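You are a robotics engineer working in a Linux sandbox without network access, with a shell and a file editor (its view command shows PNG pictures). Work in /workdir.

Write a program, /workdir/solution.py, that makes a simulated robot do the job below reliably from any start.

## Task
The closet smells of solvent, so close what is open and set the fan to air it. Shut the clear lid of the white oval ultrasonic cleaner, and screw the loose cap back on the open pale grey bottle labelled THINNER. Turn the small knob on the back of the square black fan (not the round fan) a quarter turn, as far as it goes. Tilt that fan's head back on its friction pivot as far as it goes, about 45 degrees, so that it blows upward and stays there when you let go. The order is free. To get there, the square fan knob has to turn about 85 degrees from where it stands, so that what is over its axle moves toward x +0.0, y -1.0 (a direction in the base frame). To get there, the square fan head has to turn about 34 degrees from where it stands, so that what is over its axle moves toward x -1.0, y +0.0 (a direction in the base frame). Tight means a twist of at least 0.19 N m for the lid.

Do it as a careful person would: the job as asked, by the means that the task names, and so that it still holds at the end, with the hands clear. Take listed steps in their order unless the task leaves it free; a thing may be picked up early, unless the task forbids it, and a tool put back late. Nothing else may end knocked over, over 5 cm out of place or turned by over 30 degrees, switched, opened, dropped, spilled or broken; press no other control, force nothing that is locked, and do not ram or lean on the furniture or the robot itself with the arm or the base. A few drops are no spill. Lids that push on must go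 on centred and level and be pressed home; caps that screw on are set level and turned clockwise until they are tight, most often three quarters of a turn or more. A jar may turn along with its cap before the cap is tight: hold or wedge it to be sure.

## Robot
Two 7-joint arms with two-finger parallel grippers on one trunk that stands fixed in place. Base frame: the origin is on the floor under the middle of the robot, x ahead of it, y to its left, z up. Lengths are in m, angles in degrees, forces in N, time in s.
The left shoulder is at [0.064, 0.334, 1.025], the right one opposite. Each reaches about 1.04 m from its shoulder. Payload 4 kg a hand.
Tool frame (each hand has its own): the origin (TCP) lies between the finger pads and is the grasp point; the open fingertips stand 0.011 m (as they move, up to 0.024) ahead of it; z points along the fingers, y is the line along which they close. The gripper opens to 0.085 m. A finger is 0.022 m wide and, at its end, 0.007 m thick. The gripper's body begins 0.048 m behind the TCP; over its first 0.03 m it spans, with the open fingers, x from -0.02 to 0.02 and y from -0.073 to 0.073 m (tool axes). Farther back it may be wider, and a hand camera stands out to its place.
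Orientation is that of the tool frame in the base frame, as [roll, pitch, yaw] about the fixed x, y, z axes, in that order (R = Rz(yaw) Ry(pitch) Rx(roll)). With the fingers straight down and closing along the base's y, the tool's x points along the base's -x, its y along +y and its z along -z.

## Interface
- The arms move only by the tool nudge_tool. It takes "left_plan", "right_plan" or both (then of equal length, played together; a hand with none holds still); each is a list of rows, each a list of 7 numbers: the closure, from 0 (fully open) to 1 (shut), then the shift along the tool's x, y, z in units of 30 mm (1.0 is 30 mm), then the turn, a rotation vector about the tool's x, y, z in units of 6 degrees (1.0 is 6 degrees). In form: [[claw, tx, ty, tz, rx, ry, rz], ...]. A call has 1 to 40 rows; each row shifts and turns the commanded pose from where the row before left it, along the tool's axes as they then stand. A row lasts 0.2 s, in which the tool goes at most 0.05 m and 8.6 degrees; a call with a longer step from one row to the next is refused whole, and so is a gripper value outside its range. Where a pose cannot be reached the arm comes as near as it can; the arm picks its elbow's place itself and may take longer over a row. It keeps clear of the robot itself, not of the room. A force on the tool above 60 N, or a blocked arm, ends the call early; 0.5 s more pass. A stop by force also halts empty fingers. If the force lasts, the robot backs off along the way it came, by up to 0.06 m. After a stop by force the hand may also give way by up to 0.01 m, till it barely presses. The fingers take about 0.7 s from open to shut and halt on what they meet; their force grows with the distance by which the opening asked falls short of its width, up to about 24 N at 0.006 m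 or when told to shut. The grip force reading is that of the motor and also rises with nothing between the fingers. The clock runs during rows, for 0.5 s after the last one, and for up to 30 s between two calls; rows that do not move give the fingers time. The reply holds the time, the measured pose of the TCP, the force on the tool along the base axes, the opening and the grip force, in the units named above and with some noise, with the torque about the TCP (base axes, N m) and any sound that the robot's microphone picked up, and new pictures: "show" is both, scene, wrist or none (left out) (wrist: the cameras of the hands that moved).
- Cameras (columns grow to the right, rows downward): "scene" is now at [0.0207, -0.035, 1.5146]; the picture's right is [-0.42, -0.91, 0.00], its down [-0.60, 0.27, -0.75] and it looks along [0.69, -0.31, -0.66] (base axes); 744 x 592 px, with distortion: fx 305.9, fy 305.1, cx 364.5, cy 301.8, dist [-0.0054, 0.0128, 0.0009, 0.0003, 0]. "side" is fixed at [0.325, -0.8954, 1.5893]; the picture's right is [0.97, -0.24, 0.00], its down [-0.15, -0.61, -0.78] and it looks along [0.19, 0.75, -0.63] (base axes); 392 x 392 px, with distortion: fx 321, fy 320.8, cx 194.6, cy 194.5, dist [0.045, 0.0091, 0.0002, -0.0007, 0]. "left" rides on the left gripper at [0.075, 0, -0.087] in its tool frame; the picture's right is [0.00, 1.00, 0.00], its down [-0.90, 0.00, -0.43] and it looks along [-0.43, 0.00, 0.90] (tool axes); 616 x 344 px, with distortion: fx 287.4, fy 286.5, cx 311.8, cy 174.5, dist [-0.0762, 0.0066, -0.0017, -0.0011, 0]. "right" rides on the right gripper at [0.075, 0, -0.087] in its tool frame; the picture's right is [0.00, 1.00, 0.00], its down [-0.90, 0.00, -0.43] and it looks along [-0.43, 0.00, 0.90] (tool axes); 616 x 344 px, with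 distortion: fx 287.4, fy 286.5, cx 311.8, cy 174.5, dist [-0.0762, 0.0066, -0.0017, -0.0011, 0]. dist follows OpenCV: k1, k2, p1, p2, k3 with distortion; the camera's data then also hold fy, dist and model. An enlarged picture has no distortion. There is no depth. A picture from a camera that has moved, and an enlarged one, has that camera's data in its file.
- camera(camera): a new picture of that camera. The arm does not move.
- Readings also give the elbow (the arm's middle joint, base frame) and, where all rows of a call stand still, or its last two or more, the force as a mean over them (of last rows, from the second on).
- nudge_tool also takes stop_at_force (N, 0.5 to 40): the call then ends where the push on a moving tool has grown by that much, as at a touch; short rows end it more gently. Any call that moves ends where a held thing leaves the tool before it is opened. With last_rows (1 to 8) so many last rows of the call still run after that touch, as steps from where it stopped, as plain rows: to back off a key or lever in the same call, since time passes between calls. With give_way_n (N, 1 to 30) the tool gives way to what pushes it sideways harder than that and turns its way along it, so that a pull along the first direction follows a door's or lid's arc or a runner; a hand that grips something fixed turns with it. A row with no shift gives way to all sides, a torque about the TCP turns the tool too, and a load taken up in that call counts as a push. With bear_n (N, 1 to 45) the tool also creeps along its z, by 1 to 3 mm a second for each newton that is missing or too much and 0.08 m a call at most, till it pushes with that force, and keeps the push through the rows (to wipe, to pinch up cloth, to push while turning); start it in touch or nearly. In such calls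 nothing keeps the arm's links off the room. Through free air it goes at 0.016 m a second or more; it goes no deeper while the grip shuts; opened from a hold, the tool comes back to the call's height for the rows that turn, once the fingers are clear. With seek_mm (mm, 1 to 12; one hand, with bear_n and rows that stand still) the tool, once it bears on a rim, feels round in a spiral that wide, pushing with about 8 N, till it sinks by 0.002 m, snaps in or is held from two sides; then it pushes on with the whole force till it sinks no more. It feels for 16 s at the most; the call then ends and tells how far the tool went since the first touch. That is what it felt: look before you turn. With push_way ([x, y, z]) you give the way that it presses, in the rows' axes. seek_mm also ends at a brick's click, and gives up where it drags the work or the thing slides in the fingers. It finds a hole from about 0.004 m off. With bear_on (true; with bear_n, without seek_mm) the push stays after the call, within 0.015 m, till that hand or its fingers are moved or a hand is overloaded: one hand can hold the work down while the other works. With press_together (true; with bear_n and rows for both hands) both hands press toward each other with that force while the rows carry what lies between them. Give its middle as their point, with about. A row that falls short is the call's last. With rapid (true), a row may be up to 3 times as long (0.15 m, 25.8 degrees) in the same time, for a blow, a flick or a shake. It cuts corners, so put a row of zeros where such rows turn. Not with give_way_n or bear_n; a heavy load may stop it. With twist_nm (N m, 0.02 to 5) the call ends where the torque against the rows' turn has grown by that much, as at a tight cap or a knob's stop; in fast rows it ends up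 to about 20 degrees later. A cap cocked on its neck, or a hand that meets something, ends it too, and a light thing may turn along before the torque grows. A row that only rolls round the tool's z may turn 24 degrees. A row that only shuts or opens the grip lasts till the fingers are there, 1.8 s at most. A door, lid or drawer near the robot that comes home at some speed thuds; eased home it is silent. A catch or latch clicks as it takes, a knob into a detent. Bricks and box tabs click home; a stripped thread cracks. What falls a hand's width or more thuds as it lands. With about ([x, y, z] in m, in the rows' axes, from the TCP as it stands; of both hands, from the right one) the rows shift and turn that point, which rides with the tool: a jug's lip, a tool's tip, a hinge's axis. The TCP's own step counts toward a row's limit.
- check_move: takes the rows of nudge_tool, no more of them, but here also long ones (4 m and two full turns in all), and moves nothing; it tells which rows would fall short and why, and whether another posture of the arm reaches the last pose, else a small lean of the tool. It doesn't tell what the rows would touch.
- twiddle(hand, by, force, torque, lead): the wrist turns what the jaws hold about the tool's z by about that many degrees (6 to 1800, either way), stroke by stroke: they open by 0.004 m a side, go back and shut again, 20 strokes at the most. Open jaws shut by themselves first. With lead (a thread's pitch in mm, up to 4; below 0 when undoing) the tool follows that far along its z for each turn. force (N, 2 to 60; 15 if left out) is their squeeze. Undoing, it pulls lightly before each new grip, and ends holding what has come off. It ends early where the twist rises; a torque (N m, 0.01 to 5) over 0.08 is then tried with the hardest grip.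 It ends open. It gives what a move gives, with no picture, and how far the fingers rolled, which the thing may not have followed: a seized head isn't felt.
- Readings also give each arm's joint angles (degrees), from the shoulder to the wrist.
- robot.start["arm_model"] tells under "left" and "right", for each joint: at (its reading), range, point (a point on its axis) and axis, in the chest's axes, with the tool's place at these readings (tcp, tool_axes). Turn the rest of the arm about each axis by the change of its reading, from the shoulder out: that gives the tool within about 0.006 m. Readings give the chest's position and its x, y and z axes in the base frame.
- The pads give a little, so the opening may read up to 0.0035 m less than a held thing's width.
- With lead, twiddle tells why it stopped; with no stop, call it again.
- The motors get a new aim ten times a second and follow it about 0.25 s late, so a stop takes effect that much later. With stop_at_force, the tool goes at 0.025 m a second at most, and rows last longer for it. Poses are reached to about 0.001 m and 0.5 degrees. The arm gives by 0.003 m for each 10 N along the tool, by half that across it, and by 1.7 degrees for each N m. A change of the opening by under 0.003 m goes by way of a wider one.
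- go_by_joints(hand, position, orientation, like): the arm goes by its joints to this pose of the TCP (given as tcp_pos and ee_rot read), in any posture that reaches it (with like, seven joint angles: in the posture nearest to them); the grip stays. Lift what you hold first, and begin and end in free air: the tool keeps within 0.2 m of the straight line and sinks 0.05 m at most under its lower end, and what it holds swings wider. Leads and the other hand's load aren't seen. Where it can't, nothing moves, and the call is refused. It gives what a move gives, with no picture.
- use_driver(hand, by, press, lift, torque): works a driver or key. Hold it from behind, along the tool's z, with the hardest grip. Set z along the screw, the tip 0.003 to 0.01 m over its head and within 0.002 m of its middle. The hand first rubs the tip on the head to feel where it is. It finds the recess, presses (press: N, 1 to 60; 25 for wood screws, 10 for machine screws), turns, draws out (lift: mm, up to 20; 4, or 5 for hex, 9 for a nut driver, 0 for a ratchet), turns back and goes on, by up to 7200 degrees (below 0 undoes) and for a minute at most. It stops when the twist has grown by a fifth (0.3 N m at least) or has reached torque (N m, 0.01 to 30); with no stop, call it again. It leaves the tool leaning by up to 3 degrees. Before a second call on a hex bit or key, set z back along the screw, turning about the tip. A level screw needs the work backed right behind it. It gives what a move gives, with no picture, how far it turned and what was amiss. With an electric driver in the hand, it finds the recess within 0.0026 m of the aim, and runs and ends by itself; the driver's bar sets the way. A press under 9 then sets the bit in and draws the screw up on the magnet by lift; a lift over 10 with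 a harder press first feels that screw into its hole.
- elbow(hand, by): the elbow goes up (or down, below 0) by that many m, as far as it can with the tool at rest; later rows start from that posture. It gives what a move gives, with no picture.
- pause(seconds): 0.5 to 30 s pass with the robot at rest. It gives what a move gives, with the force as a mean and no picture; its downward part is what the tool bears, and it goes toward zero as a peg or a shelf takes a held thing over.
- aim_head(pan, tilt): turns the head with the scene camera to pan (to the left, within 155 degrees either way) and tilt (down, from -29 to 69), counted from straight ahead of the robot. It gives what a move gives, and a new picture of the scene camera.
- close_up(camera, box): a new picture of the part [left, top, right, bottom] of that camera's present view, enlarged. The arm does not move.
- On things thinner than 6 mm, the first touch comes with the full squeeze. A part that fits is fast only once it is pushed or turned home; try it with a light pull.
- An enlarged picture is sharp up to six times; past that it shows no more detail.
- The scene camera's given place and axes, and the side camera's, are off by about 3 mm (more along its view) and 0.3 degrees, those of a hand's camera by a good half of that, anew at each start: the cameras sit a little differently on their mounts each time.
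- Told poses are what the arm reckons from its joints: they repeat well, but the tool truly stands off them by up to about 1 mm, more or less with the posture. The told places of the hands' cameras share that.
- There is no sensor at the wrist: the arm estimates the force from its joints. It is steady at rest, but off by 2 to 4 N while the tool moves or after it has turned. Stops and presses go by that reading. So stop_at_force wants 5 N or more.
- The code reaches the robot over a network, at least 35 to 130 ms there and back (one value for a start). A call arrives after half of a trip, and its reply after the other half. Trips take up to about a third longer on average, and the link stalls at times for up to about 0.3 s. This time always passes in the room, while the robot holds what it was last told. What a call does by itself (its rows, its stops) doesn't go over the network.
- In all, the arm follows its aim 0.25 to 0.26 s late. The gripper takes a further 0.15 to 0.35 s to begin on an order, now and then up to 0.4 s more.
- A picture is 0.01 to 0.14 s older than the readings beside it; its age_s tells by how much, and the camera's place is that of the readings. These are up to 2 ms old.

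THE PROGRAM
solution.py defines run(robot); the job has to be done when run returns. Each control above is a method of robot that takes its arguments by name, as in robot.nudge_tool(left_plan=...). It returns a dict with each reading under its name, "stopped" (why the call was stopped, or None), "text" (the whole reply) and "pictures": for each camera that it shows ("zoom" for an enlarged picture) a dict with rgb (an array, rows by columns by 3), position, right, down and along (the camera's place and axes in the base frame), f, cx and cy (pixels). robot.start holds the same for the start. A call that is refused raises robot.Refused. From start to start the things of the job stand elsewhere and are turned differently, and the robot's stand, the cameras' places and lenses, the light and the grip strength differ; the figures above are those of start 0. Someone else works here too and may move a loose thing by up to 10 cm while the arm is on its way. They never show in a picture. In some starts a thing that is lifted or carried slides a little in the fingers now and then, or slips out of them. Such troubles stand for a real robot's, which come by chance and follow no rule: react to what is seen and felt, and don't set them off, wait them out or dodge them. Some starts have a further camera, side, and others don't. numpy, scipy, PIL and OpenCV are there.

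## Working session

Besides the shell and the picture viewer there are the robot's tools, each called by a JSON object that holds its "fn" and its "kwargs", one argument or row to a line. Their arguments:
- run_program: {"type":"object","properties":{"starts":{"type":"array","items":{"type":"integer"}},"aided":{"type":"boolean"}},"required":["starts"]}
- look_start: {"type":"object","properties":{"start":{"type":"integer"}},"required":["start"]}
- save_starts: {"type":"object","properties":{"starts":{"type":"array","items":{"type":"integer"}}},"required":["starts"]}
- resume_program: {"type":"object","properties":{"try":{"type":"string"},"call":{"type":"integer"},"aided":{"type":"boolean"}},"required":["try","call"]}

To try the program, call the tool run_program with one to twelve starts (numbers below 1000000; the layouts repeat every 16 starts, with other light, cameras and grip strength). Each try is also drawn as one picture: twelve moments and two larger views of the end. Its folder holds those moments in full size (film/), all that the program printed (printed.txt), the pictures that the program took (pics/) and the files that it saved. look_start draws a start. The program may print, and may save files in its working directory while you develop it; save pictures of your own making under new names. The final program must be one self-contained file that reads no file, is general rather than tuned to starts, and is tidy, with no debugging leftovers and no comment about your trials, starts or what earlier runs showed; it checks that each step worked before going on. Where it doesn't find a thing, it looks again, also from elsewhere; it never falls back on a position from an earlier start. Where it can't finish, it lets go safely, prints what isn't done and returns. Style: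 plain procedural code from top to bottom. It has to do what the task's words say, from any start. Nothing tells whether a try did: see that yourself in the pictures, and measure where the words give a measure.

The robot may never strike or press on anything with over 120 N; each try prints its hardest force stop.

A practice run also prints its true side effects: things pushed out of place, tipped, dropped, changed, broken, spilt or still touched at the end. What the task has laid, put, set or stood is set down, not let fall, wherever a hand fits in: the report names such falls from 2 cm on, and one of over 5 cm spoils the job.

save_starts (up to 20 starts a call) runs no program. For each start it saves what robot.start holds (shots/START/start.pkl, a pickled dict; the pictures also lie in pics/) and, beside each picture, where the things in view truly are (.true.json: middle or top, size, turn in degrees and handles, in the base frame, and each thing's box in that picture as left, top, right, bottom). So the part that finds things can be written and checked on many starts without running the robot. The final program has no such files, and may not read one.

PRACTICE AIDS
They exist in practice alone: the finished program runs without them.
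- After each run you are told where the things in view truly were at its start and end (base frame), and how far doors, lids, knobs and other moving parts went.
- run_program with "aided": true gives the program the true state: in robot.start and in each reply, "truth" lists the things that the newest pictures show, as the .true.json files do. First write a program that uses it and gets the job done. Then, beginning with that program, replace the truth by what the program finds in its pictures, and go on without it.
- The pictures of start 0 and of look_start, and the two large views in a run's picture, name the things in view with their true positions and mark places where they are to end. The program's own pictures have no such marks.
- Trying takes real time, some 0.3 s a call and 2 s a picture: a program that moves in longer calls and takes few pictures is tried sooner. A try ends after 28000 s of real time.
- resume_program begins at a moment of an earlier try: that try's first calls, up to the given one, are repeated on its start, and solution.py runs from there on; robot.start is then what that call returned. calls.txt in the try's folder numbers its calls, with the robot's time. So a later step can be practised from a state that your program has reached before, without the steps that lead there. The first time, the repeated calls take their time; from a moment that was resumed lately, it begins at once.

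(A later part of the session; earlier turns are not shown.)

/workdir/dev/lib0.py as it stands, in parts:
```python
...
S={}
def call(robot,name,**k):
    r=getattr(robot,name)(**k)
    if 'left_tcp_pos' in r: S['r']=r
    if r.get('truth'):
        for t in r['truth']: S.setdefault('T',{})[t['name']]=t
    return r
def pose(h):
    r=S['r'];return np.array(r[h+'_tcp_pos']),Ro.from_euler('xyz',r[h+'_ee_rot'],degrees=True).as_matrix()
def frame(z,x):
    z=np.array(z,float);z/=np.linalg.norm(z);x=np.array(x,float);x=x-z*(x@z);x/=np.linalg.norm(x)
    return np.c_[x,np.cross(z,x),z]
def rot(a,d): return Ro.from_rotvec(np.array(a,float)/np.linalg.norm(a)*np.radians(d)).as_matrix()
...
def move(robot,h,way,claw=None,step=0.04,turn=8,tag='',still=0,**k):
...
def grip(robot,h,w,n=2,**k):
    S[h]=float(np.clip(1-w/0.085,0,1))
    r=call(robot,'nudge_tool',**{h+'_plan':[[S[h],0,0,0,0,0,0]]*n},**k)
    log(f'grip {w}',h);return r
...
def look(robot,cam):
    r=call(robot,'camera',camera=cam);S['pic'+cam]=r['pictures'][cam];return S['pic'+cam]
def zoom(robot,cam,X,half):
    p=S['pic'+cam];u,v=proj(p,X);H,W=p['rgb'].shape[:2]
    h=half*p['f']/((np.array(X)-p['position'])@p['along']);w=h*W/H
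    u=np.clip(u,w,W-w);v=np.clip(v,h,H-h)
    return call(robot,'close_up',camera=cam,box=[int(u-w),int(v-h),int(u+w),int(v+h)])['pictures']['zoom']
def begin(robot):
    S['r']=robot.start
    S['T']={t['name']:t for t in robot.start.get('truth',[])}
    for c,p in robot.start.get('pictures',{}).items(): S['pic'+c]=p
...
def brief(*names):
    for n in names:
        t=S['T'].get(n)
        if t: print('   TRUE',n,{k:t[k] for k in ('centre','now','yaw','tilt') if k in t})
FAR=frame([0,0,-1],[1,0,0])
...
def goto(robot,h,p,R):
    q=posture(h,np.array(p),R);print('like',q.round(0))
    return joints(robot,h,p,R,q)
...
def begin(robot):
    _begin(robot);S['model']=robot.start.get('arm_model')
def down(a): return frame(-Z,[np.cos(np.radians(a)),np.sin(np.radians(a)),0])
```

{"fn": "resume_program", "kwargs": {
  "try": "007_start0",
  "call": 30,
  "aided": true
}}

```text
start 0: the program ran to its end; ended at 111 s after 43 calls; force stops 0; side effects: thinner is still touched; picture: runs/009_start0/film.png
truly, at the start (base frame, m): ultrasonic cleaner lid middle [0.868, -0.237, 0.99], turned to 94.0 degrees (shut 0.0, open 100.0); thinner bottle middle [0.546, 0.059, 0.894], turned -95.0 degrees; square fan knob middle [0.487, -0.479, 0.936], turned to 0.0 degrees (shut 0.0, open 90.0); square fan head middle [0.522, -0.52, 0.895], turned to 8.0 degrees (shut -30.0, open 45.0); support raft middle [0.69, 0.04, 1.294], turned -90.0 degrees; tapered printer hood middle [0.706, 0.082, 1.104], turned -91.0 degrees; support raft middle [0.67, 0.125, 1.279], turned -90.0 degrees; parts tray middle [0.7, 0.094, 1.277], turned -91.0 degrees; wash jar lid middle [0.672, -0.103, 0.887], turned -90.0 degrees; tapered printer clean button middle [0.601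, 0.053, 0.849], slid to -0.0 (shut 0.0, open 0.002); plastic scraper middle [0.48, -0.159, 0.808], turned -148.0 degrees; drill bit card middle [0.805, -0.09, 1.304], turned -90.0 degrees; lid middle [0.45, 0.11, 0.811], turned -90.0 degrees; tapered printer power button middle [0.603, 0.123, 0.849], slid to -0.0 (shut 0.0, open 0.002); tapered printer middle [0.706, 0.082, 1.015], turned -91.0 degrees; wash jar middle [0.672, -0.103, 0.846], turned -90.0 degrees
truly, at the end (base frame, m): ultrasonic cleaner lid middle [0.868, -0.237, 0.99], turned to 94.0 degrees (shut 0.0, open 100.0); thinner bottle middle [0.546, 0.059, 0.894], turned -95.0 degrees; square fan knob middle [0.487, -0.479, 0.936], turned to 0.0 degrees (shut 0.0, open 90.0); square fan head middle [0.522, -0.52, 0.895], turned to 8.0 degrees (shut -30.0, open 45.0); lid middle [0.546, 0.059, 0.981], turned 51.0 degrees; tapered printer print button middle [0.602, 0.088, 0.849], slid to -0.0 (shut 0.0, open 0.002); tapered printer power button middle [0.603, 0.123, 0.849], slid to -0.0 (shut 0.0, open 0.002); nozzle case middle [0.5, 0.158, 0.808], turned -102.0 degrees; printed paddle middle [0.568, 0.187, 0.808], turned -102.0 degrees; tapered printer middle [0.706, 0.082, 1.015], turned -91.0 degrees; tapered printer hood middle [0.706, 0.082, 1.104], turned -91.0 degrees; wash jar lid middle [0.672, -0.103, 0.887], turned -90.0 degrees; wash jar middle [0.672, -0.103, 0.846], turned -90.0 degrees; printed collar middle [0.46, 0.257, 0.812], turned 60.0 degrees; printed turret middle [0.489, 0.268, 0.818], turned -40.0 degrees; plastic scraper middle [0.48, -0.159, 0.808], turned -148.0 degrees
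truly, parts that move: ultrasonic cleaner lid turns from 0 (shut) to 100 (open) degrees: 94 at the start, 94 to 94 on the way, 94 at the end; square fan knob turns from 0 (shut) to 90 (open) degrees: 0 at the start, 0 to 0 on the way, 0 at the end; square fan head turns from -30 (shut) to 45 (open) degrees: 8 at the start, 8 to 8 on the way, 8 at the end; tapered printer clean button slides from 0 (shut) to 2 (open) mm: -0 at the start, -0 to -0 on the way, -0 at the end; tapered printer power button slides from 0 (shut) to 2 (open) mm: -0 at the start, -0 to -0 on the way, -0 at the end; tapered printer print button slides from 0 (shut) to 2 (open) mm: -0 at the start, -0 to -0 on the way, -0 at the end
54.8] F [-0.8, -1.3, 1.6] M [0.07, 0.0, 0.02] w 0.0404 0.1 q [21.2, 36.9, -15.7, 64.8, 9.7, 79.3, 119.2] stop None []
grip 0 t 96.7 p [0.5457, 0.0591, 0.9961] r [-179.9, 0.2, -154.9] F [0.1, -3.0, 2.5] M [0.26, 0.18, -0.01] w 0.0304 23.9 q [21.2, 37.0, -15.7, 64.8, 9.7, 79.3, 119.2] stop None []
stroke 3 t 100.3 p [0.5453, 0.0595, 0.9956] r [179.8, 0.2, 154.8] F [0.5, -0.2, 3.2] M [0.38, -0.05, 0.0] w 0.0304 23.6 q [15.4, 38.7, -28.0, 64.6, 17.6, 80.4, 164.3] stop None []
grip 0.04 t 101.5 p [0.5446, 0.0589, 0.9954] r [180.0, 0.0, 154.8] F [0.3, -2.0, 3.2] M [0.55, 0.18, 0.04] w 0.0404 0.0 q [15.4, 38.9, -28.1, 64.4, 17.4, 80.7, 164.4] stop None []
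move t 103.5 p [0.5454, 0.0585, 0.995] r [179.9, -0.2, -154.9] F [-2.0, -1.1, 0.6] M [0.13, -0.36, -0.11] w 0.0404 0.1 q [20.5, 37.5, -17.2, 64.2, 10.4, 79.9, 118.8] stop None []
grip 0 t 104.8 p [0.5457, 0.059, 0.9953] r [179.9, -0.2, -154.8] F [-0.7, -2.3, 0.4] M [0.22, -0.14, -0.06] w 0.0304 23.3 q [20.4, 37.5, -17.1, 64.2, 10.4, 79.9, 118.7] stop None []
stroke 4 t 106.9 p [0.5455, 0.0598, 0.9949] r [179.8, -0.2, 176.1] F [0.3, -0.8, 3.0] M [0.19, 0.22, 0.2] w 0.0304 23.7 q [17.1, 38.5, -24.2, 64.2, 15.1, 80.5, 144.8] stop stopped in row 8 (left hand): the torque grew by the amount asked; the commanded pose is now the measured one []
   TRUE lid {'centre': [0.546, 0.059, 0.981], 'yaw': 51.0, 'tilt': 0}
   TRUE thinner bottle {'centre': [0.546, 0.059, 0.894], 'yaw': -95.0, 'tilt': 0}
pause t 108.1 p [0.5455, 0.0598, 0.9949] r [179.8, -0.2, 176.1] F [-0.3, -1.2, 3.0] M [0.17, 0.15, 0.16] w 0.0304 23.6 q [17.1, 38.5, -24.2, 64.2, 15.1, 80.5, 144.7] stop None []
pause t 108.1 p [0.5439, 0.0568, 0.8806] r [-179.2, -75.2, 54.3] F [1.8, 0.9, 0.5] M [-0.06, 0.11, 0.21] w 0.0556 23.9 q [18.7, 54.2, -7.4, 125.3, 30.7, -71.5, 4.7] stop None []
grip 0.04 t 109.3 p [0.5455, 0.0598, 0.9949] r [179.8, -0.2, 176.1] F [0.1, -1.4, 2.4] M [0.27, 0.2, 0.19] w 0.0404 0.1 q [17.1, 38.5, -24.2, 64.2, 15.1, 80.5, 144.7] stop None []
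pause t 110.4 p [0.5455, 0.0598, 0.9949] r [179.8, -0.2, 176.1] F [-0.8, -2.0, 2.1] M [0.35, 0.08, 0.19] w 0.0404 0.0 q [17.1, 38.5, -24.2, 64.2, 15.1, 80.5, 144.7] stop None []
pause t 110.4 p [0.5439, 0.0567, 0.8806] r [-179.2, -75.2, 54.2] F [1.7, 0.7, 0.8] M [-0.08, 0.15, 0.19] w 0.0556 23.4 q [18.7, 54.2, -7.4, 125.4, 30.6, -71.5, 4.8] stop None []
   TRUE lid {'centre': [0.546, 0.059, 0.981], 'yaw': 51.0, 'tilt': 0}
   TRUE thinner bottle {'centre': [0.546, 0.059, 0.894], 'yaw': -95.0, 'tilt': 0}
```

```bash
cd /workdir; sed -e 's/ q \[[^]]*\]//' $(ls -d runs/* | tail -1)/printed.txt | cut -c1-260
```

```text
dict_keys(['stopped', 'text', 'time_s', 'left_tcp_pos', 'left_ee_rot', 'left_contact_force', 'left_torque', 'left_gripper_width', 'left_gripper_force', 'left_joint angles', 'left_elbow', 'right_tcp_pos', 'right_ee_rot', 'right_contact_force', 'right_torque', '
move t 54.9 p [0.5403, 0.0591, 1.0182] r [-179.8, 0.2, -154.8] F [-0.7, 1.3, -0.5] M [-0.2, -0.01, 0.08] w 0.0304 23.8 stop None []
offset -0.004 0 t 56.6 p [0.5408, 0.0588, 1.0138] r [-179.9, 0.1, -154.8] F [0.7, -0.7, 1.8] M [0.1, 0.13, -0.08] w 0.0304 23.6 stop stopped in row 5 (left hand): the force on the tool changed by as much as was asked; the commanded pose now lies on the row's l
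   TRUE lid {'centre': [0.541, 0.059, 0.999], 'yaw': -80.0, 'tilt': 0}
   TRUE thinner bottle {'centre': [0.546, 0.059, 0.894], 'yaw': -95.0, 'tilt': 0}
move t 57.7 p [0.5407, 0.059, 1.0175] r [179.5, 0.3, -155.3] F [-0.5, 0.8, -1.5] M [0.09, -0.08, -0.18] w 0.0304 23.6 stop None []
move t 59.1 p [0.5451, 0.0609, 1.0184] r [-179.8, -0.3, -154.9] F [-1.0, -0.4, 0.0] M [0.08, -0.18, -0.05] w 0.0304 23.7 stop None []
offset 0 0.002 t 60.9 p [0.5444, 0.0614, 1.014] r [-179.8, -0.3, -154.9] F [0.1, 0.1, -0.2] M [0.06, 0.04, 0.06] w 0.0304 23.9 stop stopped in row 6 (left hand): the force on the tool changed by as much as was asked; the commanded pose now lies on the row's li
   TRUE lid {'centre': [0.545, 0.062, 0.999], 'yaw': -80.0, 'tilt': 0}
   TRUE thinner bottle {'centre': [0.546, 0.059, 0.894], 'yaw': -95.0, 'tilt': 0}
move t 62.0 p [0.5459, 0.0611, 1.0176] r [179.8, 0.0, -154.9] F [-0.2, 0.6, -1.2] M [-0.06, -0.22, -0.18] w 0.0304 23.5 stop None []
move t 63.2 p [0.5464, 0.0592, 1.0185] r [-179.8, 0.2, -155.3] F [-0.4, 0.6, -1.8] M [0.04, -0.02, -0.18] w 0.0304 23.9 stop None []
offset 0.002 0 t 66.4 p [0.5462, 0.0585, 0.9986] r [180.0, -0.2, -155.0] F [1.3, -0.1, 1.0] M [0.01, 0.26, 0.24] w 0.0304 24.1 stop stopped in row 13 (left hand): the force on the tool changed by as much as was asked; the commanded pose now lies on the row's l
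   TRUE lid {'centre': [0.547, 0.059, 0.984], 'yaw': -80.0, 'tilt': 0}
   TRUE thinner bottle {'centre': [0.546, 0.059, 0.894], 'yaw': -95.0, 'tilt': 0}
move t 68.2 p [0.5476, 0.059, 1.0178] r [-179.9, -0.1, -155.0] F [-1.5, -0.3, 0.8] M [0.09, -0.48, -0.31] w 0.0304 23.8 stop None []
move t 69.4 p [0.5453, 0.0591, 1.0185] r [-179.8, 0.3, -155.0] F [-1.2, 1.8, -1.1] M [-0.17, -0.37, -0.14] w 0.0304 24.0 stop None []
offset 0 0 t 72.5 p [0.5452, 0.0587, 0.9983] r [179.9, 0.1, -155.0] F [-0.2, -3.3, 2.8] M [0.26, -0.12, 0.04] w 0.0304 23.8 stop stopped in row 13 (left hand): the force on the tool changed by as much as was asked; the commanded pose now lies on the row's line
   TRUE lid {'centre': [0.546, 0.059, 0.984], 'yaw': -80.0, 'tilt': 0}
   TRUE thinner bottle {'centre': [0.546, 0.059, 0.894], 'yaw': -95.0, 'tilt': 0}
pause t 73.8 p [0.5452, 0.0586, 0.9983] r [179.9, 0.1, -155.0] F [-0.6, -2.3, 1.4] M [0.06, -0.1, 0.08] w 0.0304 24.0 stop None []
stroke 0 t 76.6 p [0.5453, 0.0599, 0.9978] r [179.8, -0.1, 155.1] F [-0.7, -1.5, 4.3] M [0.38, 0.08, 0.34] w 0.0304 23.4 stop None []
   TRUE lid {'centre': [0.546, 0.059, 0.983], 'yaw': -130.0, 'tilt': 0}
   TRUE thinner bottle {'centre': [0.546, 0.059, 0.894], 'yaw': -95.0, 'tilt': 0}
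grip 0.04 t 77.9 p [0.5453, 0.0598, 0.9971] r [179.8, -0.1, 155.1] F [-0.2, -1.6, 2.7] M [0.4, 0.04, 0.26] w 0.0404 0.0 stop None []
move t 79.9 p [0.545, 0.0589, 0.9975] r [-179.8, -0.1, -155.0] F [-0.1, -1.0, 2.5] M [0.04, 0.12, 0.02] w 0.0404 0.2 stop None []
   TRUE lid {'centre': [0.546, 0.059, 0.983], 'yaw': -129.0, 'tilt': 0}
   TRUE thinner bottle {'centre': [0.546, 0.059, 0.894], 'yaw': -95.0, 'tilt': 0}
grip 0 t 81.4 p [0.545, 0.0589, 0.9975] r [-179.8, 0.0, -155.1] F [0.8, -1.2, 2.3] M [0.07, 0.22, 0.1] w 0.03 23.7 stop None []
stroke 1 t 84.0 p [0.5453, 0.0596, 0.9972] r [179.9, -0.1, 155.3] F [-0.2, 0.4, 3.7] M [0.28, -0.05, 0.11] w 0.03 23.6 stop None []
   TRUE lid {'centre': [0.546, 0.058, 0.982], 'yaw': -179.0, 'tilt': 0}
   TRUE thinner bottle {'centre': [0.546, 0.059, 0.894], 'yaw': -95.0, 'tilt': 0}
grip 0.04 t 85.4 p [0.5451, 0.0589, 0.997] r [179.9, -0.1, 154.8] F [-0.6, -2.4, 3.1] M [0.44, -0.13, 0.13] w 0.0404 0.0 stop None []
move t 87.4 p [0.5449, 0.0592, 0.997] r [179.8, -0.2, -154.7] F [0.6, -1.7, 1.8] M [0.27, 0.19, -0.06] w 0.0404 0.0 stop None []
   TRUE lid {'centre': [0.546, 0.059, 0.982], 'yaw': -179.0, 'tilt': 0}
   TRUE thinner bottle {'centre': [0.546, 0.059, 0.894], 'yaw': -95.0, 'tilt': 0}
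grip 0 t 89.1 p [0.545, 0.059, 0.9973] r [179.9, -0.2, -154.8] F [0.3, -2.2, 1.4] M [0.18, 0.08, -0.05] w 0.03 23.7 stop None []
stroke 2 t 92.3 p [0.5455, 0.0591, 0.9967] r [179.8, -0.3, 155.0] F [-1.4, 0.8, 5.8] M [0.57, 0.04, 0.09] w 0.03 24.0 stop None []
grip 0.04 t 93.5 p [0.5455, 0.0591, 0.996] r [-179.8, 0.0, 155.0] F [-1.5, -2.2, 2.5] M [0.52, 0.02, 0.14] w 0.0404 0.1 stop None []
move t 95.5 p [0.5454, 0.0594, 0.9958] r [180.0, 0.2, -154.8] F [-0.8, -1.3, 1.6] M [0.07, 0.0, 0.02] w 0.0404 0.1 stop None []
grip 0 t 96.7 p [0.5457, 0.0591, 0.9961] r [-179.9, 0.2, -154.9] F [0.1, -3.0, 2.5] M [0.26, 0.18, -0.01] w 0.0304 23.9 stop None []
stroke 3 t 100.3 p [0.5453, 0.0595, 0.9956] r [179.8, 0.2, 154.8] F [0.5, -0.2, 3.2] M [0.38, -0.05, 0.0] w 0.0304 23.6 stop None []
grip 0.04 t 101.5 p [0.5446, 0.0589, 0.9954] r [180.0, 0.0, 154.8] F [0.3, -2.0, 3.2] M [0.55, 0.18, 0.04] w 0.0404 0.0 stop None []
move t 103.5 p [0.5454, 0.0585, 0.995] r [179.9, -0.2, -154.9] F [-2.0, -1.1, 0.6] M [0.13, -0.36, -0.11] w 0.0404 0.1 stop None []
grip 0 t 104.8 p [0.5457, 0.059, 0.9953] r [179.9, -0.2, -154.8] F [-0.7, -2.3, 0.4] M [0.22, -0.14, -0.06] w 0.0304 23.3 stop None []
stroke 4 t 106.9 p [0.5455, 0.0598, 0.9949] r [179.8, -0.2, 176.1] F [0.3, -0.8, 3.0] M [0.19, 0.22, 0.2] w 0.0304 23.7 stop stopped in row 8 (left hand): the torque grew by the amount asked; the commanded pose is now the measured one []
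   TRUE lid {'centre': [0.546, 0.059, 0.981], 'yaw': 51.0, 'tilt': 0}
   TRUE thinner bottle {'centre': [0.546, 0.059, 0.894], 'yaw': -95.0, 'tilt': 0}
pause t 108.1 p [0.5455, 0.0598, 0.9949] r [179.8, -0.2, 176.1] F [-0.3, -1.2, 3.0] M [0.17, 0.15, 0.16] w 0.0304 23.6 stop None []
pause t 108.1 p [0.5439, 0.0568, 0.8806] r [-179.2, -75.2, 54.3] F [1.8, 0.9, 0.5] M [-0.06, 0.11, 0.21] w 0.0556 23.9 stop None []
grip 0.04 t 109.3 p [0.5455, 0.0598, 0.9949] r [179.8, -0.2, 176.1] F [0.1, -1.4, 2.4] M [0.27, 0.2, 0.19] w 0.0404 0.1 stop None []
pause t 110.4 p [0.5455, 0.0598, 0.9949] r [179.8, -0.2, 176.1] F [-0.8, -2.0, 2.1] M [0.35, 0.08, 0.19] w 0.0404 0.0 stop None []
pause t 110.4 p [0.5439, 0.0567, 0.8806] r [-179.2, -75.2, 54.2] F [1.7, 0.7, 0.8] M [-0.08, 0.15, 0.19] w 0.0556 23.4 stop None []
   TRUE lid {'centre': [0.546, 0.059, 0.981], 'yaw': 51.0, 'tilt': 0}
   TRUE thinner bottle {'centre': [0.546, 0.059, 0.894], 'yaw': -95.0, 'tilt': 0}
```

```bash
cd /workdir; tail -3 runs/009_start0/calls.txt; cat > dev/e5.py <<'E'
def run(robot):
    begin(robot);S['left']=1-0.04/0.085;S['right']=1
    look(robot,'left')
    def see(): 
        zoom(robot,'left',pose('left')[0]-Z*0.02,0.035);brief('lid','thinner bottle')
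    def tq(tag):
        v=[]
        for i in range(2):
            r=call(robot,'pause',seconds=0.5);v.append((r['left_torque'][2],r['right_torque'][2],r['left_ee_rot'][2]))
        print(tag,v)
    move(robot,'left',[(pose('left')[0],down(205))])
    a=205
    for d in [3,5,8,15,20]:
        grip(robot,'left',0,n=1);tq('gripped')
        a-=d
        move(robot,'left',[(pose('left')[0],down(a))],turn=2,tag=f'turn {d}')
        tq('turned')
        grip(robot,'left',0.040,n=1);tq('released')
        see()
E
cat dev/lib0.py dev/e5.py > solution.py
```

```text
71 109.3 s nudge_tool
72 110.4 s pause
73 110.5 s close_up
```

{"fn": "resume_program", "kwargs": {
  "try": "009_start0",
  "call": 72,
  "aided": true
}}

```text
start 0: the program ran to its end; ended at 166 s after 52 calls; force stops 0; side effects: thinner is still touched; picture: runs/010_start0/film.png
truly, at the start (base frame, m): ultrasonic cleaner lid middle [0.868, -0.237, 0.99], turned to 94.0 degrees (shut 0.0, open 100.0); thinner bottle middle [0.546, 0.059, 0.894], turned -95.0 degrees; square fan knob middle [0.487, -0.479, 0.936], turned to 0.0 degrees (shut 0.0, open 90.0); square fan head middle [0.522, -0.52, 0.895], turned to 8.0 degrees (shut -30.0, open 45.0); support raft middle [0.69, 0.04, 1.294], turned -90.0 degrees; tapered printer hood middle [0.706, 0.082, 1.104], turned -91.0 degrees; support raft middle [0.67, 0.125, 1.279], turned -90.0 degrees; parts tray middle [0.7, 0.094, 1.277], turned -91.0 degrees; wash jar lid middle [0.672, -0.103, 0.887], turned -90.0 degrees; tapered printer clean button middle [0.601, 0.053, 0.849], slid to -0.0 (shut 0.0, open 0.002); plastic scraper middle [0.48, -0.159, 0.808], turned -148.0 degrees; drill bit card middle [0.805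, -0.09, 1.304], turned -90.0 degrees; lid middle [0.45, 0.11, 0.811], turned -90.0 degrees; tapered printer power button middle [0.603, 0.123, 0.849], slid to -0.0 (shut 0.0, open 0.002); tapered printer middle [0.706, 0.082, 1.015], turned -91.0 degrees; wash jar middle [0.672, -0.103, 0.846], turned -90.0 degrees
truly, at the end (base frame, m): ultrasonic cleaner lid middle [0.868, -0.237, 0.99], turned to 94.0 degrees (shut 0.0, open 100.0); thinner bottle middle [0.545, 0.059, 0.894], turned -100.0 degrees; square fan knob middle [0.487, -0.479, 0.936], turned to 0.0 degrees (shut 0.0, open 90.0); square fan head middle [0.522, -0.52, 0.895], turned to 8.0 degrees (shut -30.0, open 45.0); lid middle [0.545, 0.059, 0.981], turned 5.0 degrees; tapered printer print button middle [0.602, 0.088, 0.849], slid to -0.0 (shut 0.0, open 0.002); tapered printer power button middle [0.603, 0.123, 0.849], slid to -0.0 (shut 0.0, open 0.002); nozzle case middle [0.5, 0.158, 0.808], turned -102.0 degrees; printed paddle middle [0.568, 0.187, 0.808], turned -102.0 degrees; tapered printer middle [0.706, 0.082, 1.015], turned -91.0 degrees; tapered printer hood middle [0.706, 0.082, 1.104], turned -91.0 degrees; wash jar lid middle [0.672, -0.103, 0.887], turned -90.0 degrees; wash jar middle [0.672, -0.103, 0.846], turned -90.0 degrees; printed collar middle [0.46, 0.257, 0.812], turned 60.0 degrees; printed turret middle [0.489, 0.268, 0.818], turned -40.0 degrees; plastic scraper middle [0.48, -0.159, 0.808], turned -148.0 degrees
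truly, parts that move: ultrasonic cleaner lid turns from 0 (shut) to 100 (open) degrees: 94 at the start, 94 to 94 on the way, 94 at the end; square fan knob turns from 0 (shut) to 90 (open) degrees: 0 at the start, 0 to 0 on the way, 0 at the end; square fan head turns from -30 (shut) to 45 (open) degrees: 8 at the start, 8 to 8 on the way, 8 at the end; tapered printer clean button slides from 0 (shut) to 2 (open) mm: -0 at the start, -0 to -0 on the way, -0 at the end; tapered printer power button slides from 0 (shut) to 2 (open) mm: -0 at the start, -0 to -0 on the way, -0 at the end; tapered printer print button slides from 0 (shut) to 2 (open) mm: -0 at the start, -0 to -0 on the way, -0 at the end
3] r [179.9, -0.1, -163.1] F [0.7, -1.1, -0.5] M [-0.03, 0.12, 0.07] w 0.03 23.8 q [19.0, 37.8, -20.0, 64.3, 12.2, 80.0, 125.9] stop None []
gripped [(0.06, 0.1, -163.1), (0.05, 0.06, -163.1)]
turn 8 t 137.4 p [0.5455, 0.0596, 0.9952] r [179.9, -0.1, -170.9] F [0.4, -1.2, 1.0] M [0.14, 0.13, 0.23] w 0.03 23.8 q [18.1, 38.0, -21.9, 64.3, 13.5, 80.1, 132.8] stop None []
turned [(0.24, 0.05, -170.9), (0.24, 0.03, -170.9)]
grip 0.04 t 140.8 p [0.5454, 0.0596, 0.9952] r [179.9, -0.1, -170.9] F [0.8, -1.9, 0.0] M [0.34, 0.2, 0.15] w 0.0404 0.0 q [18.1, 38.0, -21.9, 64.3, 13.5, 80.1, 132.8] stop None []
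released [(0.15, 0.1, -170.9), (0.16, 0.09, -170.9)]
   TRUE lid {'centre': [0.546, 0.059, 0.981], 'yaw': 35.0, 'tilt': 0}
   TRUE thinner bottle {'centre': [0.546, 0.059, 0.894], 'yaw': -95.0, 'tilt': 0}
grip 0 t 144.4 p [0.5455, 0.0595, 0.9952] r [179.9, -0.1, -170.9] F [0.1, -2.6, 0.4] M [0.44, 0.05, 0.14] w 0.03 23.4 q [18.1, 38.0, -21.9, 64.3, 13.5, 80.1, 132.8] stop None []
gripped [(0.12, 0.07, -170.9), (0.12, 0.07, -170.9)]
turn 15 t 148.8 p [0.5457, 0.0597, 0.995] r [180.0, -0.1, 174.3] F [-0.3, -2.7, 2.6] M [0.5, 0.16, 0.35] w 0.03 23.9 q [16.5, 38.6, -25.5, 64.2, 15.8, 80.5, 146.1] stop None []
turned [(0.35, -0.15, 174.4), (0.33, -0.1, 174.4)]
grip 0.04 t 152.2 p [0.5456, 0.0597, 0.9951] r [179.9, -0.1, 173.8] F [-1.7, -1.3, 2.1] M [0.36, 0.02, 0.13] w 0.0404 0.0 q [16.4, 38.6, -25.6, 64.2, 15.9, 80.5, 146.5] stop None []
released [(0.11, 0.02, 173.9), (0.11, 0.02, 173.9)]
   TRUE lid {'centre': [0.546, 0.059, 0.981], 'yaw': 21.0, 'tilt': 0}
   TRUE thinner bottle {'centre': [0.546, 0.059, 0.894], 'yaw': -95.0, 'tilt': 0}
grip 0 t 155.9 p [0.5456, 0.0597, 0.9951] r [179.9, -0.1, 173.9] F [-1.5, -1.7, 3.2] M [0.45, -0.01, 0.12] w 0.03 23.9 q [16.4, 38.6, -25.6, 64.2, 15.9, 80.5, 146.5] stop None []
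gripped [(0.11, 0.09, 173.9), (0.13, 0.11, 173.9)]
turn 20 t 160.7 p [0.5455, 0.0597, 0.995] r [-180.0, 0.0, 154.7] F [-1.9, -2.5, 2.7] M [0.62, -0.04, 0.52] w 0.0304 24.2 q [14.3, 39.3, -30.3, 64.3, 18.9, 80.9, 163.7] stop None []
turned [(0.49, -0.27, 154.6), (0.48, -0.25, 154.6)]
grip 0.04 t 164.1 p [0.5455, 0.0597, 0.9951] r [180.0, 0.0, 154.1] F [0.3, -1.6, 3.2] M [0.58, 0.2, 0.15] w 0.0404 0.1 q [14.2, 39.3, -30.4, 64.3, 19.0, 80.9, 164.1] stop None []
released [(0.13, 0.13, 154.1), (0.13, 0.12, 154.1)]
   TRUE lid {'centre': [0.545, 0.059, 0.981], 'yaw': 5.0, 'tilt': 0}
   TRUE thinner bottle {'centre': [0.545, 0.059, 0.894], 'yaw': -100.0, 'tilt': 0}
```

```bash
cd /workdir; sed -e 's/ q \[[^]]*\]//' $(ls -d runs/* | tail -1)/printed.txt | cut -c1-260
```

```text
move t 112.1 p [0.5456, 0.0591, 0.9954] r [-179.9, 0.1, -154.7] F [-0.4, -0.9, 2.3] M [-0.1, -0.03, 0.09] w 0.0404 0.0 stop None []
grip 0 t 113.3 p [0.5456, 0.0591, 0.9954] r [-179.8, 0.1, -154.8] F [-0.1, -0.3, 1.8] M [-0.23, -0.05, 0.06] w 0.03 23.7 stop None []
gripped [(0.04, 0.21, -154.8), (0.05, 0.19, -154.8)]
turn 3 t 116.5 p [0.5457, 0.0591, 0.9953] r [-179.8, 0.1, -157.8] F [-0.4, -0.4, 2.9] M [-0.17, -0.18, 0.05] w 0.03 23.3 stop None []
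turned [(0.07, 0.17, -157.8), (0.04, 0.18, -157.8)]
grip 0.04 t 119.9 p [0.5455, 0.0596, 0.9955] r [-179.8, 0.1, -157.8] F [0.0, -2.2, 0.1] M [0.14, -0.06, 0.09] w 0.0404 0.2 stop None []
released [(0.09, 0.17, -157.8), (0.08, 0.19, -157.8)]
   TRUE lid {'centre': [0.546, 0.059, 0.981], 'yaw': 48.0, 'tilt': 0}
   TRUE thinner bottle {'centre': [0.546, 0.059, 0.894], 'yaw': -95.0, 'tilt': 0}
grip 0 t 123.5 p [0.5456, 0.0594, 0.9955] r [-179.8, 0.1, -157.8] F [0.6, -1.7, 2.4] M [-0.12, -0.05, 0.07] w 0.03 24.2 stop None []
gripped [(0.07, 0.13, -157.8), (0.08, 0.14, -157.8)]
turn 5 t 126.9 p [0.546, 0.0592, 0.9952] r [179.9, -0.1, -163.1] F [-0.2, -2.2, 2.8] M [-0.1, -0.33, 0.08] w 0.03 23.7 stop None []
turned [(0.05, 0.15, -163.1), (0.04, 0.15, -163.1)]
grip 0.04 t 130.3 p [0.5454, 0.0596, 0.9952] r [179.9, -0.1, -163.1] F [-0.4, -0.3, 0.6] M [-0.07, -0.06, 0.1] w 0.0404 0.2 stop None []
released [(0.09, 0.1, -163.1), (0.09, 0.11, -163.1)]
   TRUE lid {'centre': [0.546, 0.059, 0.981], 'yaw': 43.0, 'tilt': 0}
   TRUE thinner bottle {'centre': [0.546, 0.059, 0.894], 'yaw': -95.0, 'tilt': 0}
grip 0 t 133.8 p [0.5455, 0.0594, 0.9953] r [179.9, -0.1, -163.1] F [0.7, -1.1, -0.5] M [-0.03, 0.12, 0.07] w 0.03 23.8 stop None []
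gripped [(0.06, 0.1, -163.1), (0.05, 0.06, -163.1)]
turn 8 t 137.4 p [0.5455, 0.0596, 0.9952] r [179.9, -0.1, -170.9] F [0.4, -1.2, 1.0] M [0.14, 0.13, 0.23] w 0.03 23.8 stop None []
turned [(0.24, 0.05, -170.9), (0.24, 0.03, -170.9)]
grip 0.04 t 140.8 p [0.5454, 0.0596, 0.9952] r [179.9, -0.1, -170.9] F [0.8, -1.9, 0.0] M [0.34, 0.2, 0.15] w 0.0404 0.0 stop None []
released [(0.15, 0.1, -170.9), (0.16, 0.09, -170.9)]
   TRUE lid {'centre': [0.546, 0.059, 0.981], 'yaw': 35.0, 'tilt': 0}
   TRUE thinner bottle {'centre': [0.546, 0.059, 0.894], 'yaw': -95.0, 'tilt': 0}
grip 0 t 144.4 p [0.5455, 0.0595, 0.9952] r [179.9, -0.1, -170.9] F [0.1, -2.6, 0.4] M [0.44, 0.05, 0.14] w 0.03 23.4 stop None []
gripped [(0.12, 0.07, -170.9), (0.12, 0.07, -170.9)]
turn 15 t 148.8 p [0.5457, 0.0597, 0.995] r [180.0, -0.1, 174.3] F [-0.3, -2.7, 2.6] M [0.5, 0.16, 0.35] w 0.03 23.9 stop None []
turned [(0.35, -0.15, 174.4), (0.33, -0.1, 174.4)]
grip 0.04 t 152.2 p [0.5456, 0.0597, 0.9951] r [179.9, -0.1, 173.8] F [-1.7, -1.3, 2.1] M [0.36, 0.02, 0.13] w 0.0404 0.0 stop None []
released [(0.11, 0.02, 173.9), (0.11, 0.02, 173.9)]
   TRUE lid {'centre': [0.546, 0.059, 0.981], 'yaw': 21.0, 'tilt': 0}
   TRUE thinner bottle {'centre': [0.546, 0.059, 0.894], 'yaw': -95.0, 'tilt': 0}
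grip 0 t 155.9 p [0.5456, 0.0597, 0.9951] r [179.9, -0.1, 173.9] F [-1.5, -1.7, 3.2] M [0.45, -0.01, 0.12] w 0.03 23.9 stop None []
gripped [(0.11, 0.09, 173.9), (0.13, 0.11, 173.9)]
turn 20 t 160.7 p [0.5455, 0.0597, 0.995] r [-180.0, 0.0, 154.7] F [-1.9, -2.5, 2.7] M [0.62, -0.04, 0.52] w 0.0304 24.2 stop None []
turned [(0.49, -0.27, 154.6), (0.48, -0.25, 154.6)]
grip 0.04 t 164.1 p [0.5455, 0.0597, 0.9951] r [180.0, 0.0, 154.1] F [0.3, -1.6, 3.2] M [0.58, 0.2, 0.15] w 0.0404 0.1 stop None []
released [(0.13, 0.13, 154.1), (0.13, 0.12, 154.1)]
   TRUE lid {'centre': [0.545, 0.059, 0.981], 'yaw': 5.0, 'tilt': 0}
   TRUE thinner bottle {'centre': [0.545, 0.059, 0.894], 'yaw': -100.0, 'tilt': 0}
```

```bash
cd /workdir; cat > dev/e6.py <<'E'
def lean(az,l):
    d=np.array([np.cos(np.radians(az)),np.sin(np.radians(az)),0])
    return frame(-Z*np.cos(np.radians(l))-d*np.sin(np.radians(l)),d)
def T(n,k='centre'): return np.array(S['T'][n][k])
def fan(robot):
    R=lean(0,-22)
    for i in range(2):
        C=T('square fan head','pivot')
        move(robot,'right',[(C+[-0.085,0,0.165],R)],claw=0)
        look(robot,'right');zoom(robot,'right',C,0.075);brief('square fan')
        if np.linalg.norm(C-T('square fan head','pivot'))<0.01: break
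    ax=T('square fan knob','axis');ax/=np.linalg.norm(ax);P=T('square fan knob','pivot');a=T('square fan head','axis')
    up=np.cross(ax,-a)
    R0=frame(ax*np.cos(np.radians(84))-up*np.sin(np.radians(84)),ax)
    G=P-ax*0.0145
    def at(roll,back=0,out=0):
        R=rot(ax,roll)@R0
        return G-R[:,2]*(0.012+back)-ax*out,R
    move(robot,'right',[at(-20,0.07,0.01),at(-58,0.04,0.01),at(-58,0,0.01)],claw=0.55)
    move(robot,'right',[at(-58)],step=0.004)
    grip(robot,'right',0.016,n=1)
    move(robot,'right',[at(t) for t in range(-53,43,5)],tag='knob')
    grip(robot,'right',0.04,n=1)
    move(robot,'right',[at(42,0,0.012),at(42,0.05,0.012),(C+[-0.085,0,0.165],R)])
    grip(robot,'right',0.085,n=1)
    zoom(robot,'right',C,0.075);brief('square fan knob','square fan','square fan head')
    move(robot,'right',[(PARK,FAR)])
    zoom(robot,'scene',P,0.04)
    C=T('square fan head','pivot');a=T('square fan head','axis')
    def hd(t,d=0.062):
        R=rot(a,t)@frame(-Z,-a)
        return C-R[:,2]*d+R[:,1]*0.002,R
    move(robot,'right',[hd(8,0.14)],claw=0)
    look(robot,'right');brief('square fan')
    move(robot,'right',[hd(8)],step=0.015)
    grip(robot,'right',0.0,n=1)
    for t0,t1 in [(8,24),(24,36),(36,44),(44,48)]:
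        r=move(robot,'right',[hd(t) for t in range(t0+4,t1+1,4)],still=2,tag=f'tilt {t1}')
        C=C+Z*np.clip((r['right_contact_force'][2]-4)*0.0002,-0.001,0.003)
    grip(robot,'right',0.085,n=1)
    move(robot,'right',[hd(46,0.11),hd(20,0.15)])
    look(robot,'right')
    move(robot,'right',[(PARK,frame(-Z,Y))])
    zoom(robot,'scene',C,0.12);brief('square fan knob','square fan','square fan head')
def lid(robot):
    H=T('ultrasonic cleaner lid','pivot')
    def tool(p): return frame([np.cos(np.radians(p)),0,-np.sin(np.radians(p))],Y)
    move(robot,'right',[(H+[-0.22,-0.05,0.19],tool(50))],claw=0)
    look(robot,'right')
    def cage(t,L=0.142,p=45,off=0):
        R=tool(p)
        return H+L*np.array([-np.cos(np.radians(t)),0,np.sin(np.radians(t))])+R[:,2]*0.0-R[:,1]*off,R
    move(robot,'right',[(cage(91,0.2)[0]-X*0.06,tool(45)),cage(91,0.19,off=0.008)],claw=1-0.06/0.085)
    move(robot,'right',[cage(91,off=0.008)],step=0.01)
    look(robot,'right');zoom(robot,'scene',H+Z*0.07,0.15);brief('ultrasonic cleaner lid')
    move(robot,'right',[cage(t) for t in (85,78,70)],step=0.01)
    grip(robot,'right',0.025,n=1)
    look(robot,'right');brief('ultrasonic cleaner lid')
    move(robot,'right',[cage(t) for t in (64,58,52,46,40,34,28,22,16,12,9)])
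    look(robot,'right');zoom(robot,'scene',H+Z*0.0,0.15);brief('ultrasonic cleaner lid')
    p,R=cage(9)
    move(robot,'right',[(p-X*0.025-Z*0.003,R)],step=0.003)
    look(robot,'right');brief('ultrasonic cleaner lid')
    move(robot,'right',[(p-X*0.04+Z*0.02,R),(H+[-0.22,-0.05,0.19],tool(50))])
    look(robot,'right');brief('ultrasonic cleaner lid')
    move(robot,'right',[(PARK,FAR)],claw=0)
    zoom(robot,'scene',H,0.17);brief('ultrasonic cleaner lid')
def cap(robot):
    S['picscene']=call(robot,'aim_head',pan=8,tilt=50)['pictures']['scene']
    zoom(robot,'scene',[0.5,0.06,0.85],0.22)
    for i in range(3):
        c=T('lid');b=T('thinner bottle')
        az=np.clip(np.degrees(np.arctan2(*(c-b)[1::-1]))%360,140,250)
        R=lean(az,25)
        G=np.array([c[0],c[1],0.8165])-R[:,2]*0.012
        move(robot,'left',[(G-R[:,2]*0.2,R)],claw=0.3)
        look(robot,'left');brief('lid','thinner bottle')
        if np.linalg.norm(c-T('lid'))+np.linalg.norm(b-T('thinner bottle'))>0.003: print('MOVED at 0.2');continue
        move(robot,'left',[(G-R[:,2]*0.05,R)])
        look(robot,'left');zoom(robot,'left',c,0.03);brief('lid','thinner bottle')
        if np.linalg.norm(c-T('lid'))+np.linalg.norm(b-T('thinner bottle'))>0.003: print('MOVED at 0.05');continue
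        break
    move(robot,'left',[(G,R)],step=0.01)
    grip(robot,'left',0,n=1)
    zoom(robot,'left',c,0.03);brief('lid','thinner bottle')
    p,R=pose('left');off=R.T@(T('lid')-p)
    R1=lean(175,25)
    def over(z,R=R1): return np.array([b[0],b[1],z])-R@off,R
    r=move(robot,'left',[(G-R[:,2]*0.02,R),(G-R[:,2]*0.02+Z*0.2,R),over(1.035)],step=0.03)
    look(robot,'left');zoom(robot,'left',[b[0],b[1],1.005],0.045);brief('lid','thinner bottle')
    if r['stopped'] or r['left_gripper_width']<0.02:
        print('LOST');move(robot,'left',[(LPARK,down(225))],claw=0);zoom(robot,'scene',[0.5,0.06,0.85],0.22);brief('lid','thinner bottle');return
    b=T('thinner bottle');p,R=pose('left');print('off',off,R.T@(T('lid')-p));off=R.T@(T('lid')-p)
    move(robot,'left',[over(1.035),over(1.007)],step=0.01)
    look(robot,'left');zoom(robot,'left',[b[0],b[1],0.992],0.035);brief('lid','thinner bottle')
    move(robot,'left',[over(1.004),over(0.978)],stop_at_force=6,step=0.002,tag='seat')
    zoom(robot,'left',pose('left')[0]-Z*0.02,0.035);brief('lid','thinner bottle')
    grip(robot,'left',0.055,n=1)
    def on(az,up=0):
        R=lean(az,10)
        return np.array([b[0],b[1],0.987+up])-R[:,2]*0.012,R
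    move(robot,'left',[on(195,0.03)],step=0.01)
    az,pi=np.radians([55,15])
    z=np.array([np.cos(az)*np.cos(pi),np.sin(az)*np.cos(pi),-np.sin(pi)]);H=frame(z,Z)
    B=np.array([b[0],b[1],0.875])
    move(robot,'right',[(np.array([0.50,-0.25,1.02]),frame([1,1,-1.4],Z)),(B+[0.0,-0.16,0.07],H),(B+[-0.02,-0.09,0.025],H)],claw=0)
    look(robot,'right');brief('lid','thinner bottle')
    move(robot,'right',[(B-z*0.04,H),(B-z*0.003,H)],step=0.012)
    grip(robot,'right',0,n=1)
    look(robot,'left');zoom(robot,'left',[b[0],b[1],0.985],0.035);brief('lid','thinner bottle')
    b=T('thinner bottle')
    move(robot,'left',[on(195)],step=0.01)
    tw=0;dz=0
    for k in range(10):
        r=grip(robot,'left',0,n=1);m0=r['right_torque'][2]
        for a0,a1 in ([(195,150)] if k<4 else [(195,180),(180,165),(165,150)]):
            r=move(robot,'left',[on(a,dz) for a in np.arange(a0-7.5,a1-1,-7.5)],bear_n=4,push_way=[float(v) for v in on(0)[1].T@-Z],tag=f'stroke {k}')
            dz=pose('left')[0][2]-on(a1)[0][2]
            tw=m0-r['right_torque'][2];print('twist',round(tw,2))
            if tw>0.27: break
        r=grip(robot,'left',0.040,n=1);print('released',round(m0-r['right_torque'][2],2))
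        if tw>0.27: break
        move(robot,'left',[on(195,dz)])
    move(robot,'left',[on(170,0.03)],step=0.015,claw=0.3)
    look(robot,'left');zoom(robot,'left',[b[0],b[1],0.985],0.035);brief('lid','thinner bottle')
    grip(robot,'right',0.085,n=1)
    move(robot,'right',[(B-z*0.04,H),(B+[-0.02,-0.09,0.025],H),(B+[0.0,-0.16,0.07],H)],step=0.02)
    move(robot,'left',[(LPARK,down(225))])
    zoom(robot,'scene',[0.5,0.06,0.85],0.22);brief('lid','thinner bottle')
PARK=np.array([0.50,-0.40,1.2]);LPARK=np.array([0.40,0.32,1.15])
def run(robot):
    begin(robot)
    goto(robot,'left',LPARK,down(225))
    goto(robot,'right',[0.42,-0.38,1.18],FAR)
    move(robot,'right',[(PARK,FAR)])
    cap(robot)
    move(robot,'right',[(np.array([0.50,-0.25,1.02]),frame([1,1,-1.4],Z)),(PARK,FAR)])
    S['picscene']=call(robot,'aim_head',pan=-30,tilt=42)['pictures']['scene']
    zoom(robot,'scene',[0.52,-0.54,0.88],0.25);zoom(robot,'scene',T('square fan head','pivot'),0.12);zoom(robot,'scene',T('square fan knob'),0.04)
    zoom(robot,'scene',[0.84,-0.26,0.94],0.27)
    lid(robot)
    fan(robot)
E
cat dev/lib0.py dev/e6.py > solution.py
```

```text
(no output)
```

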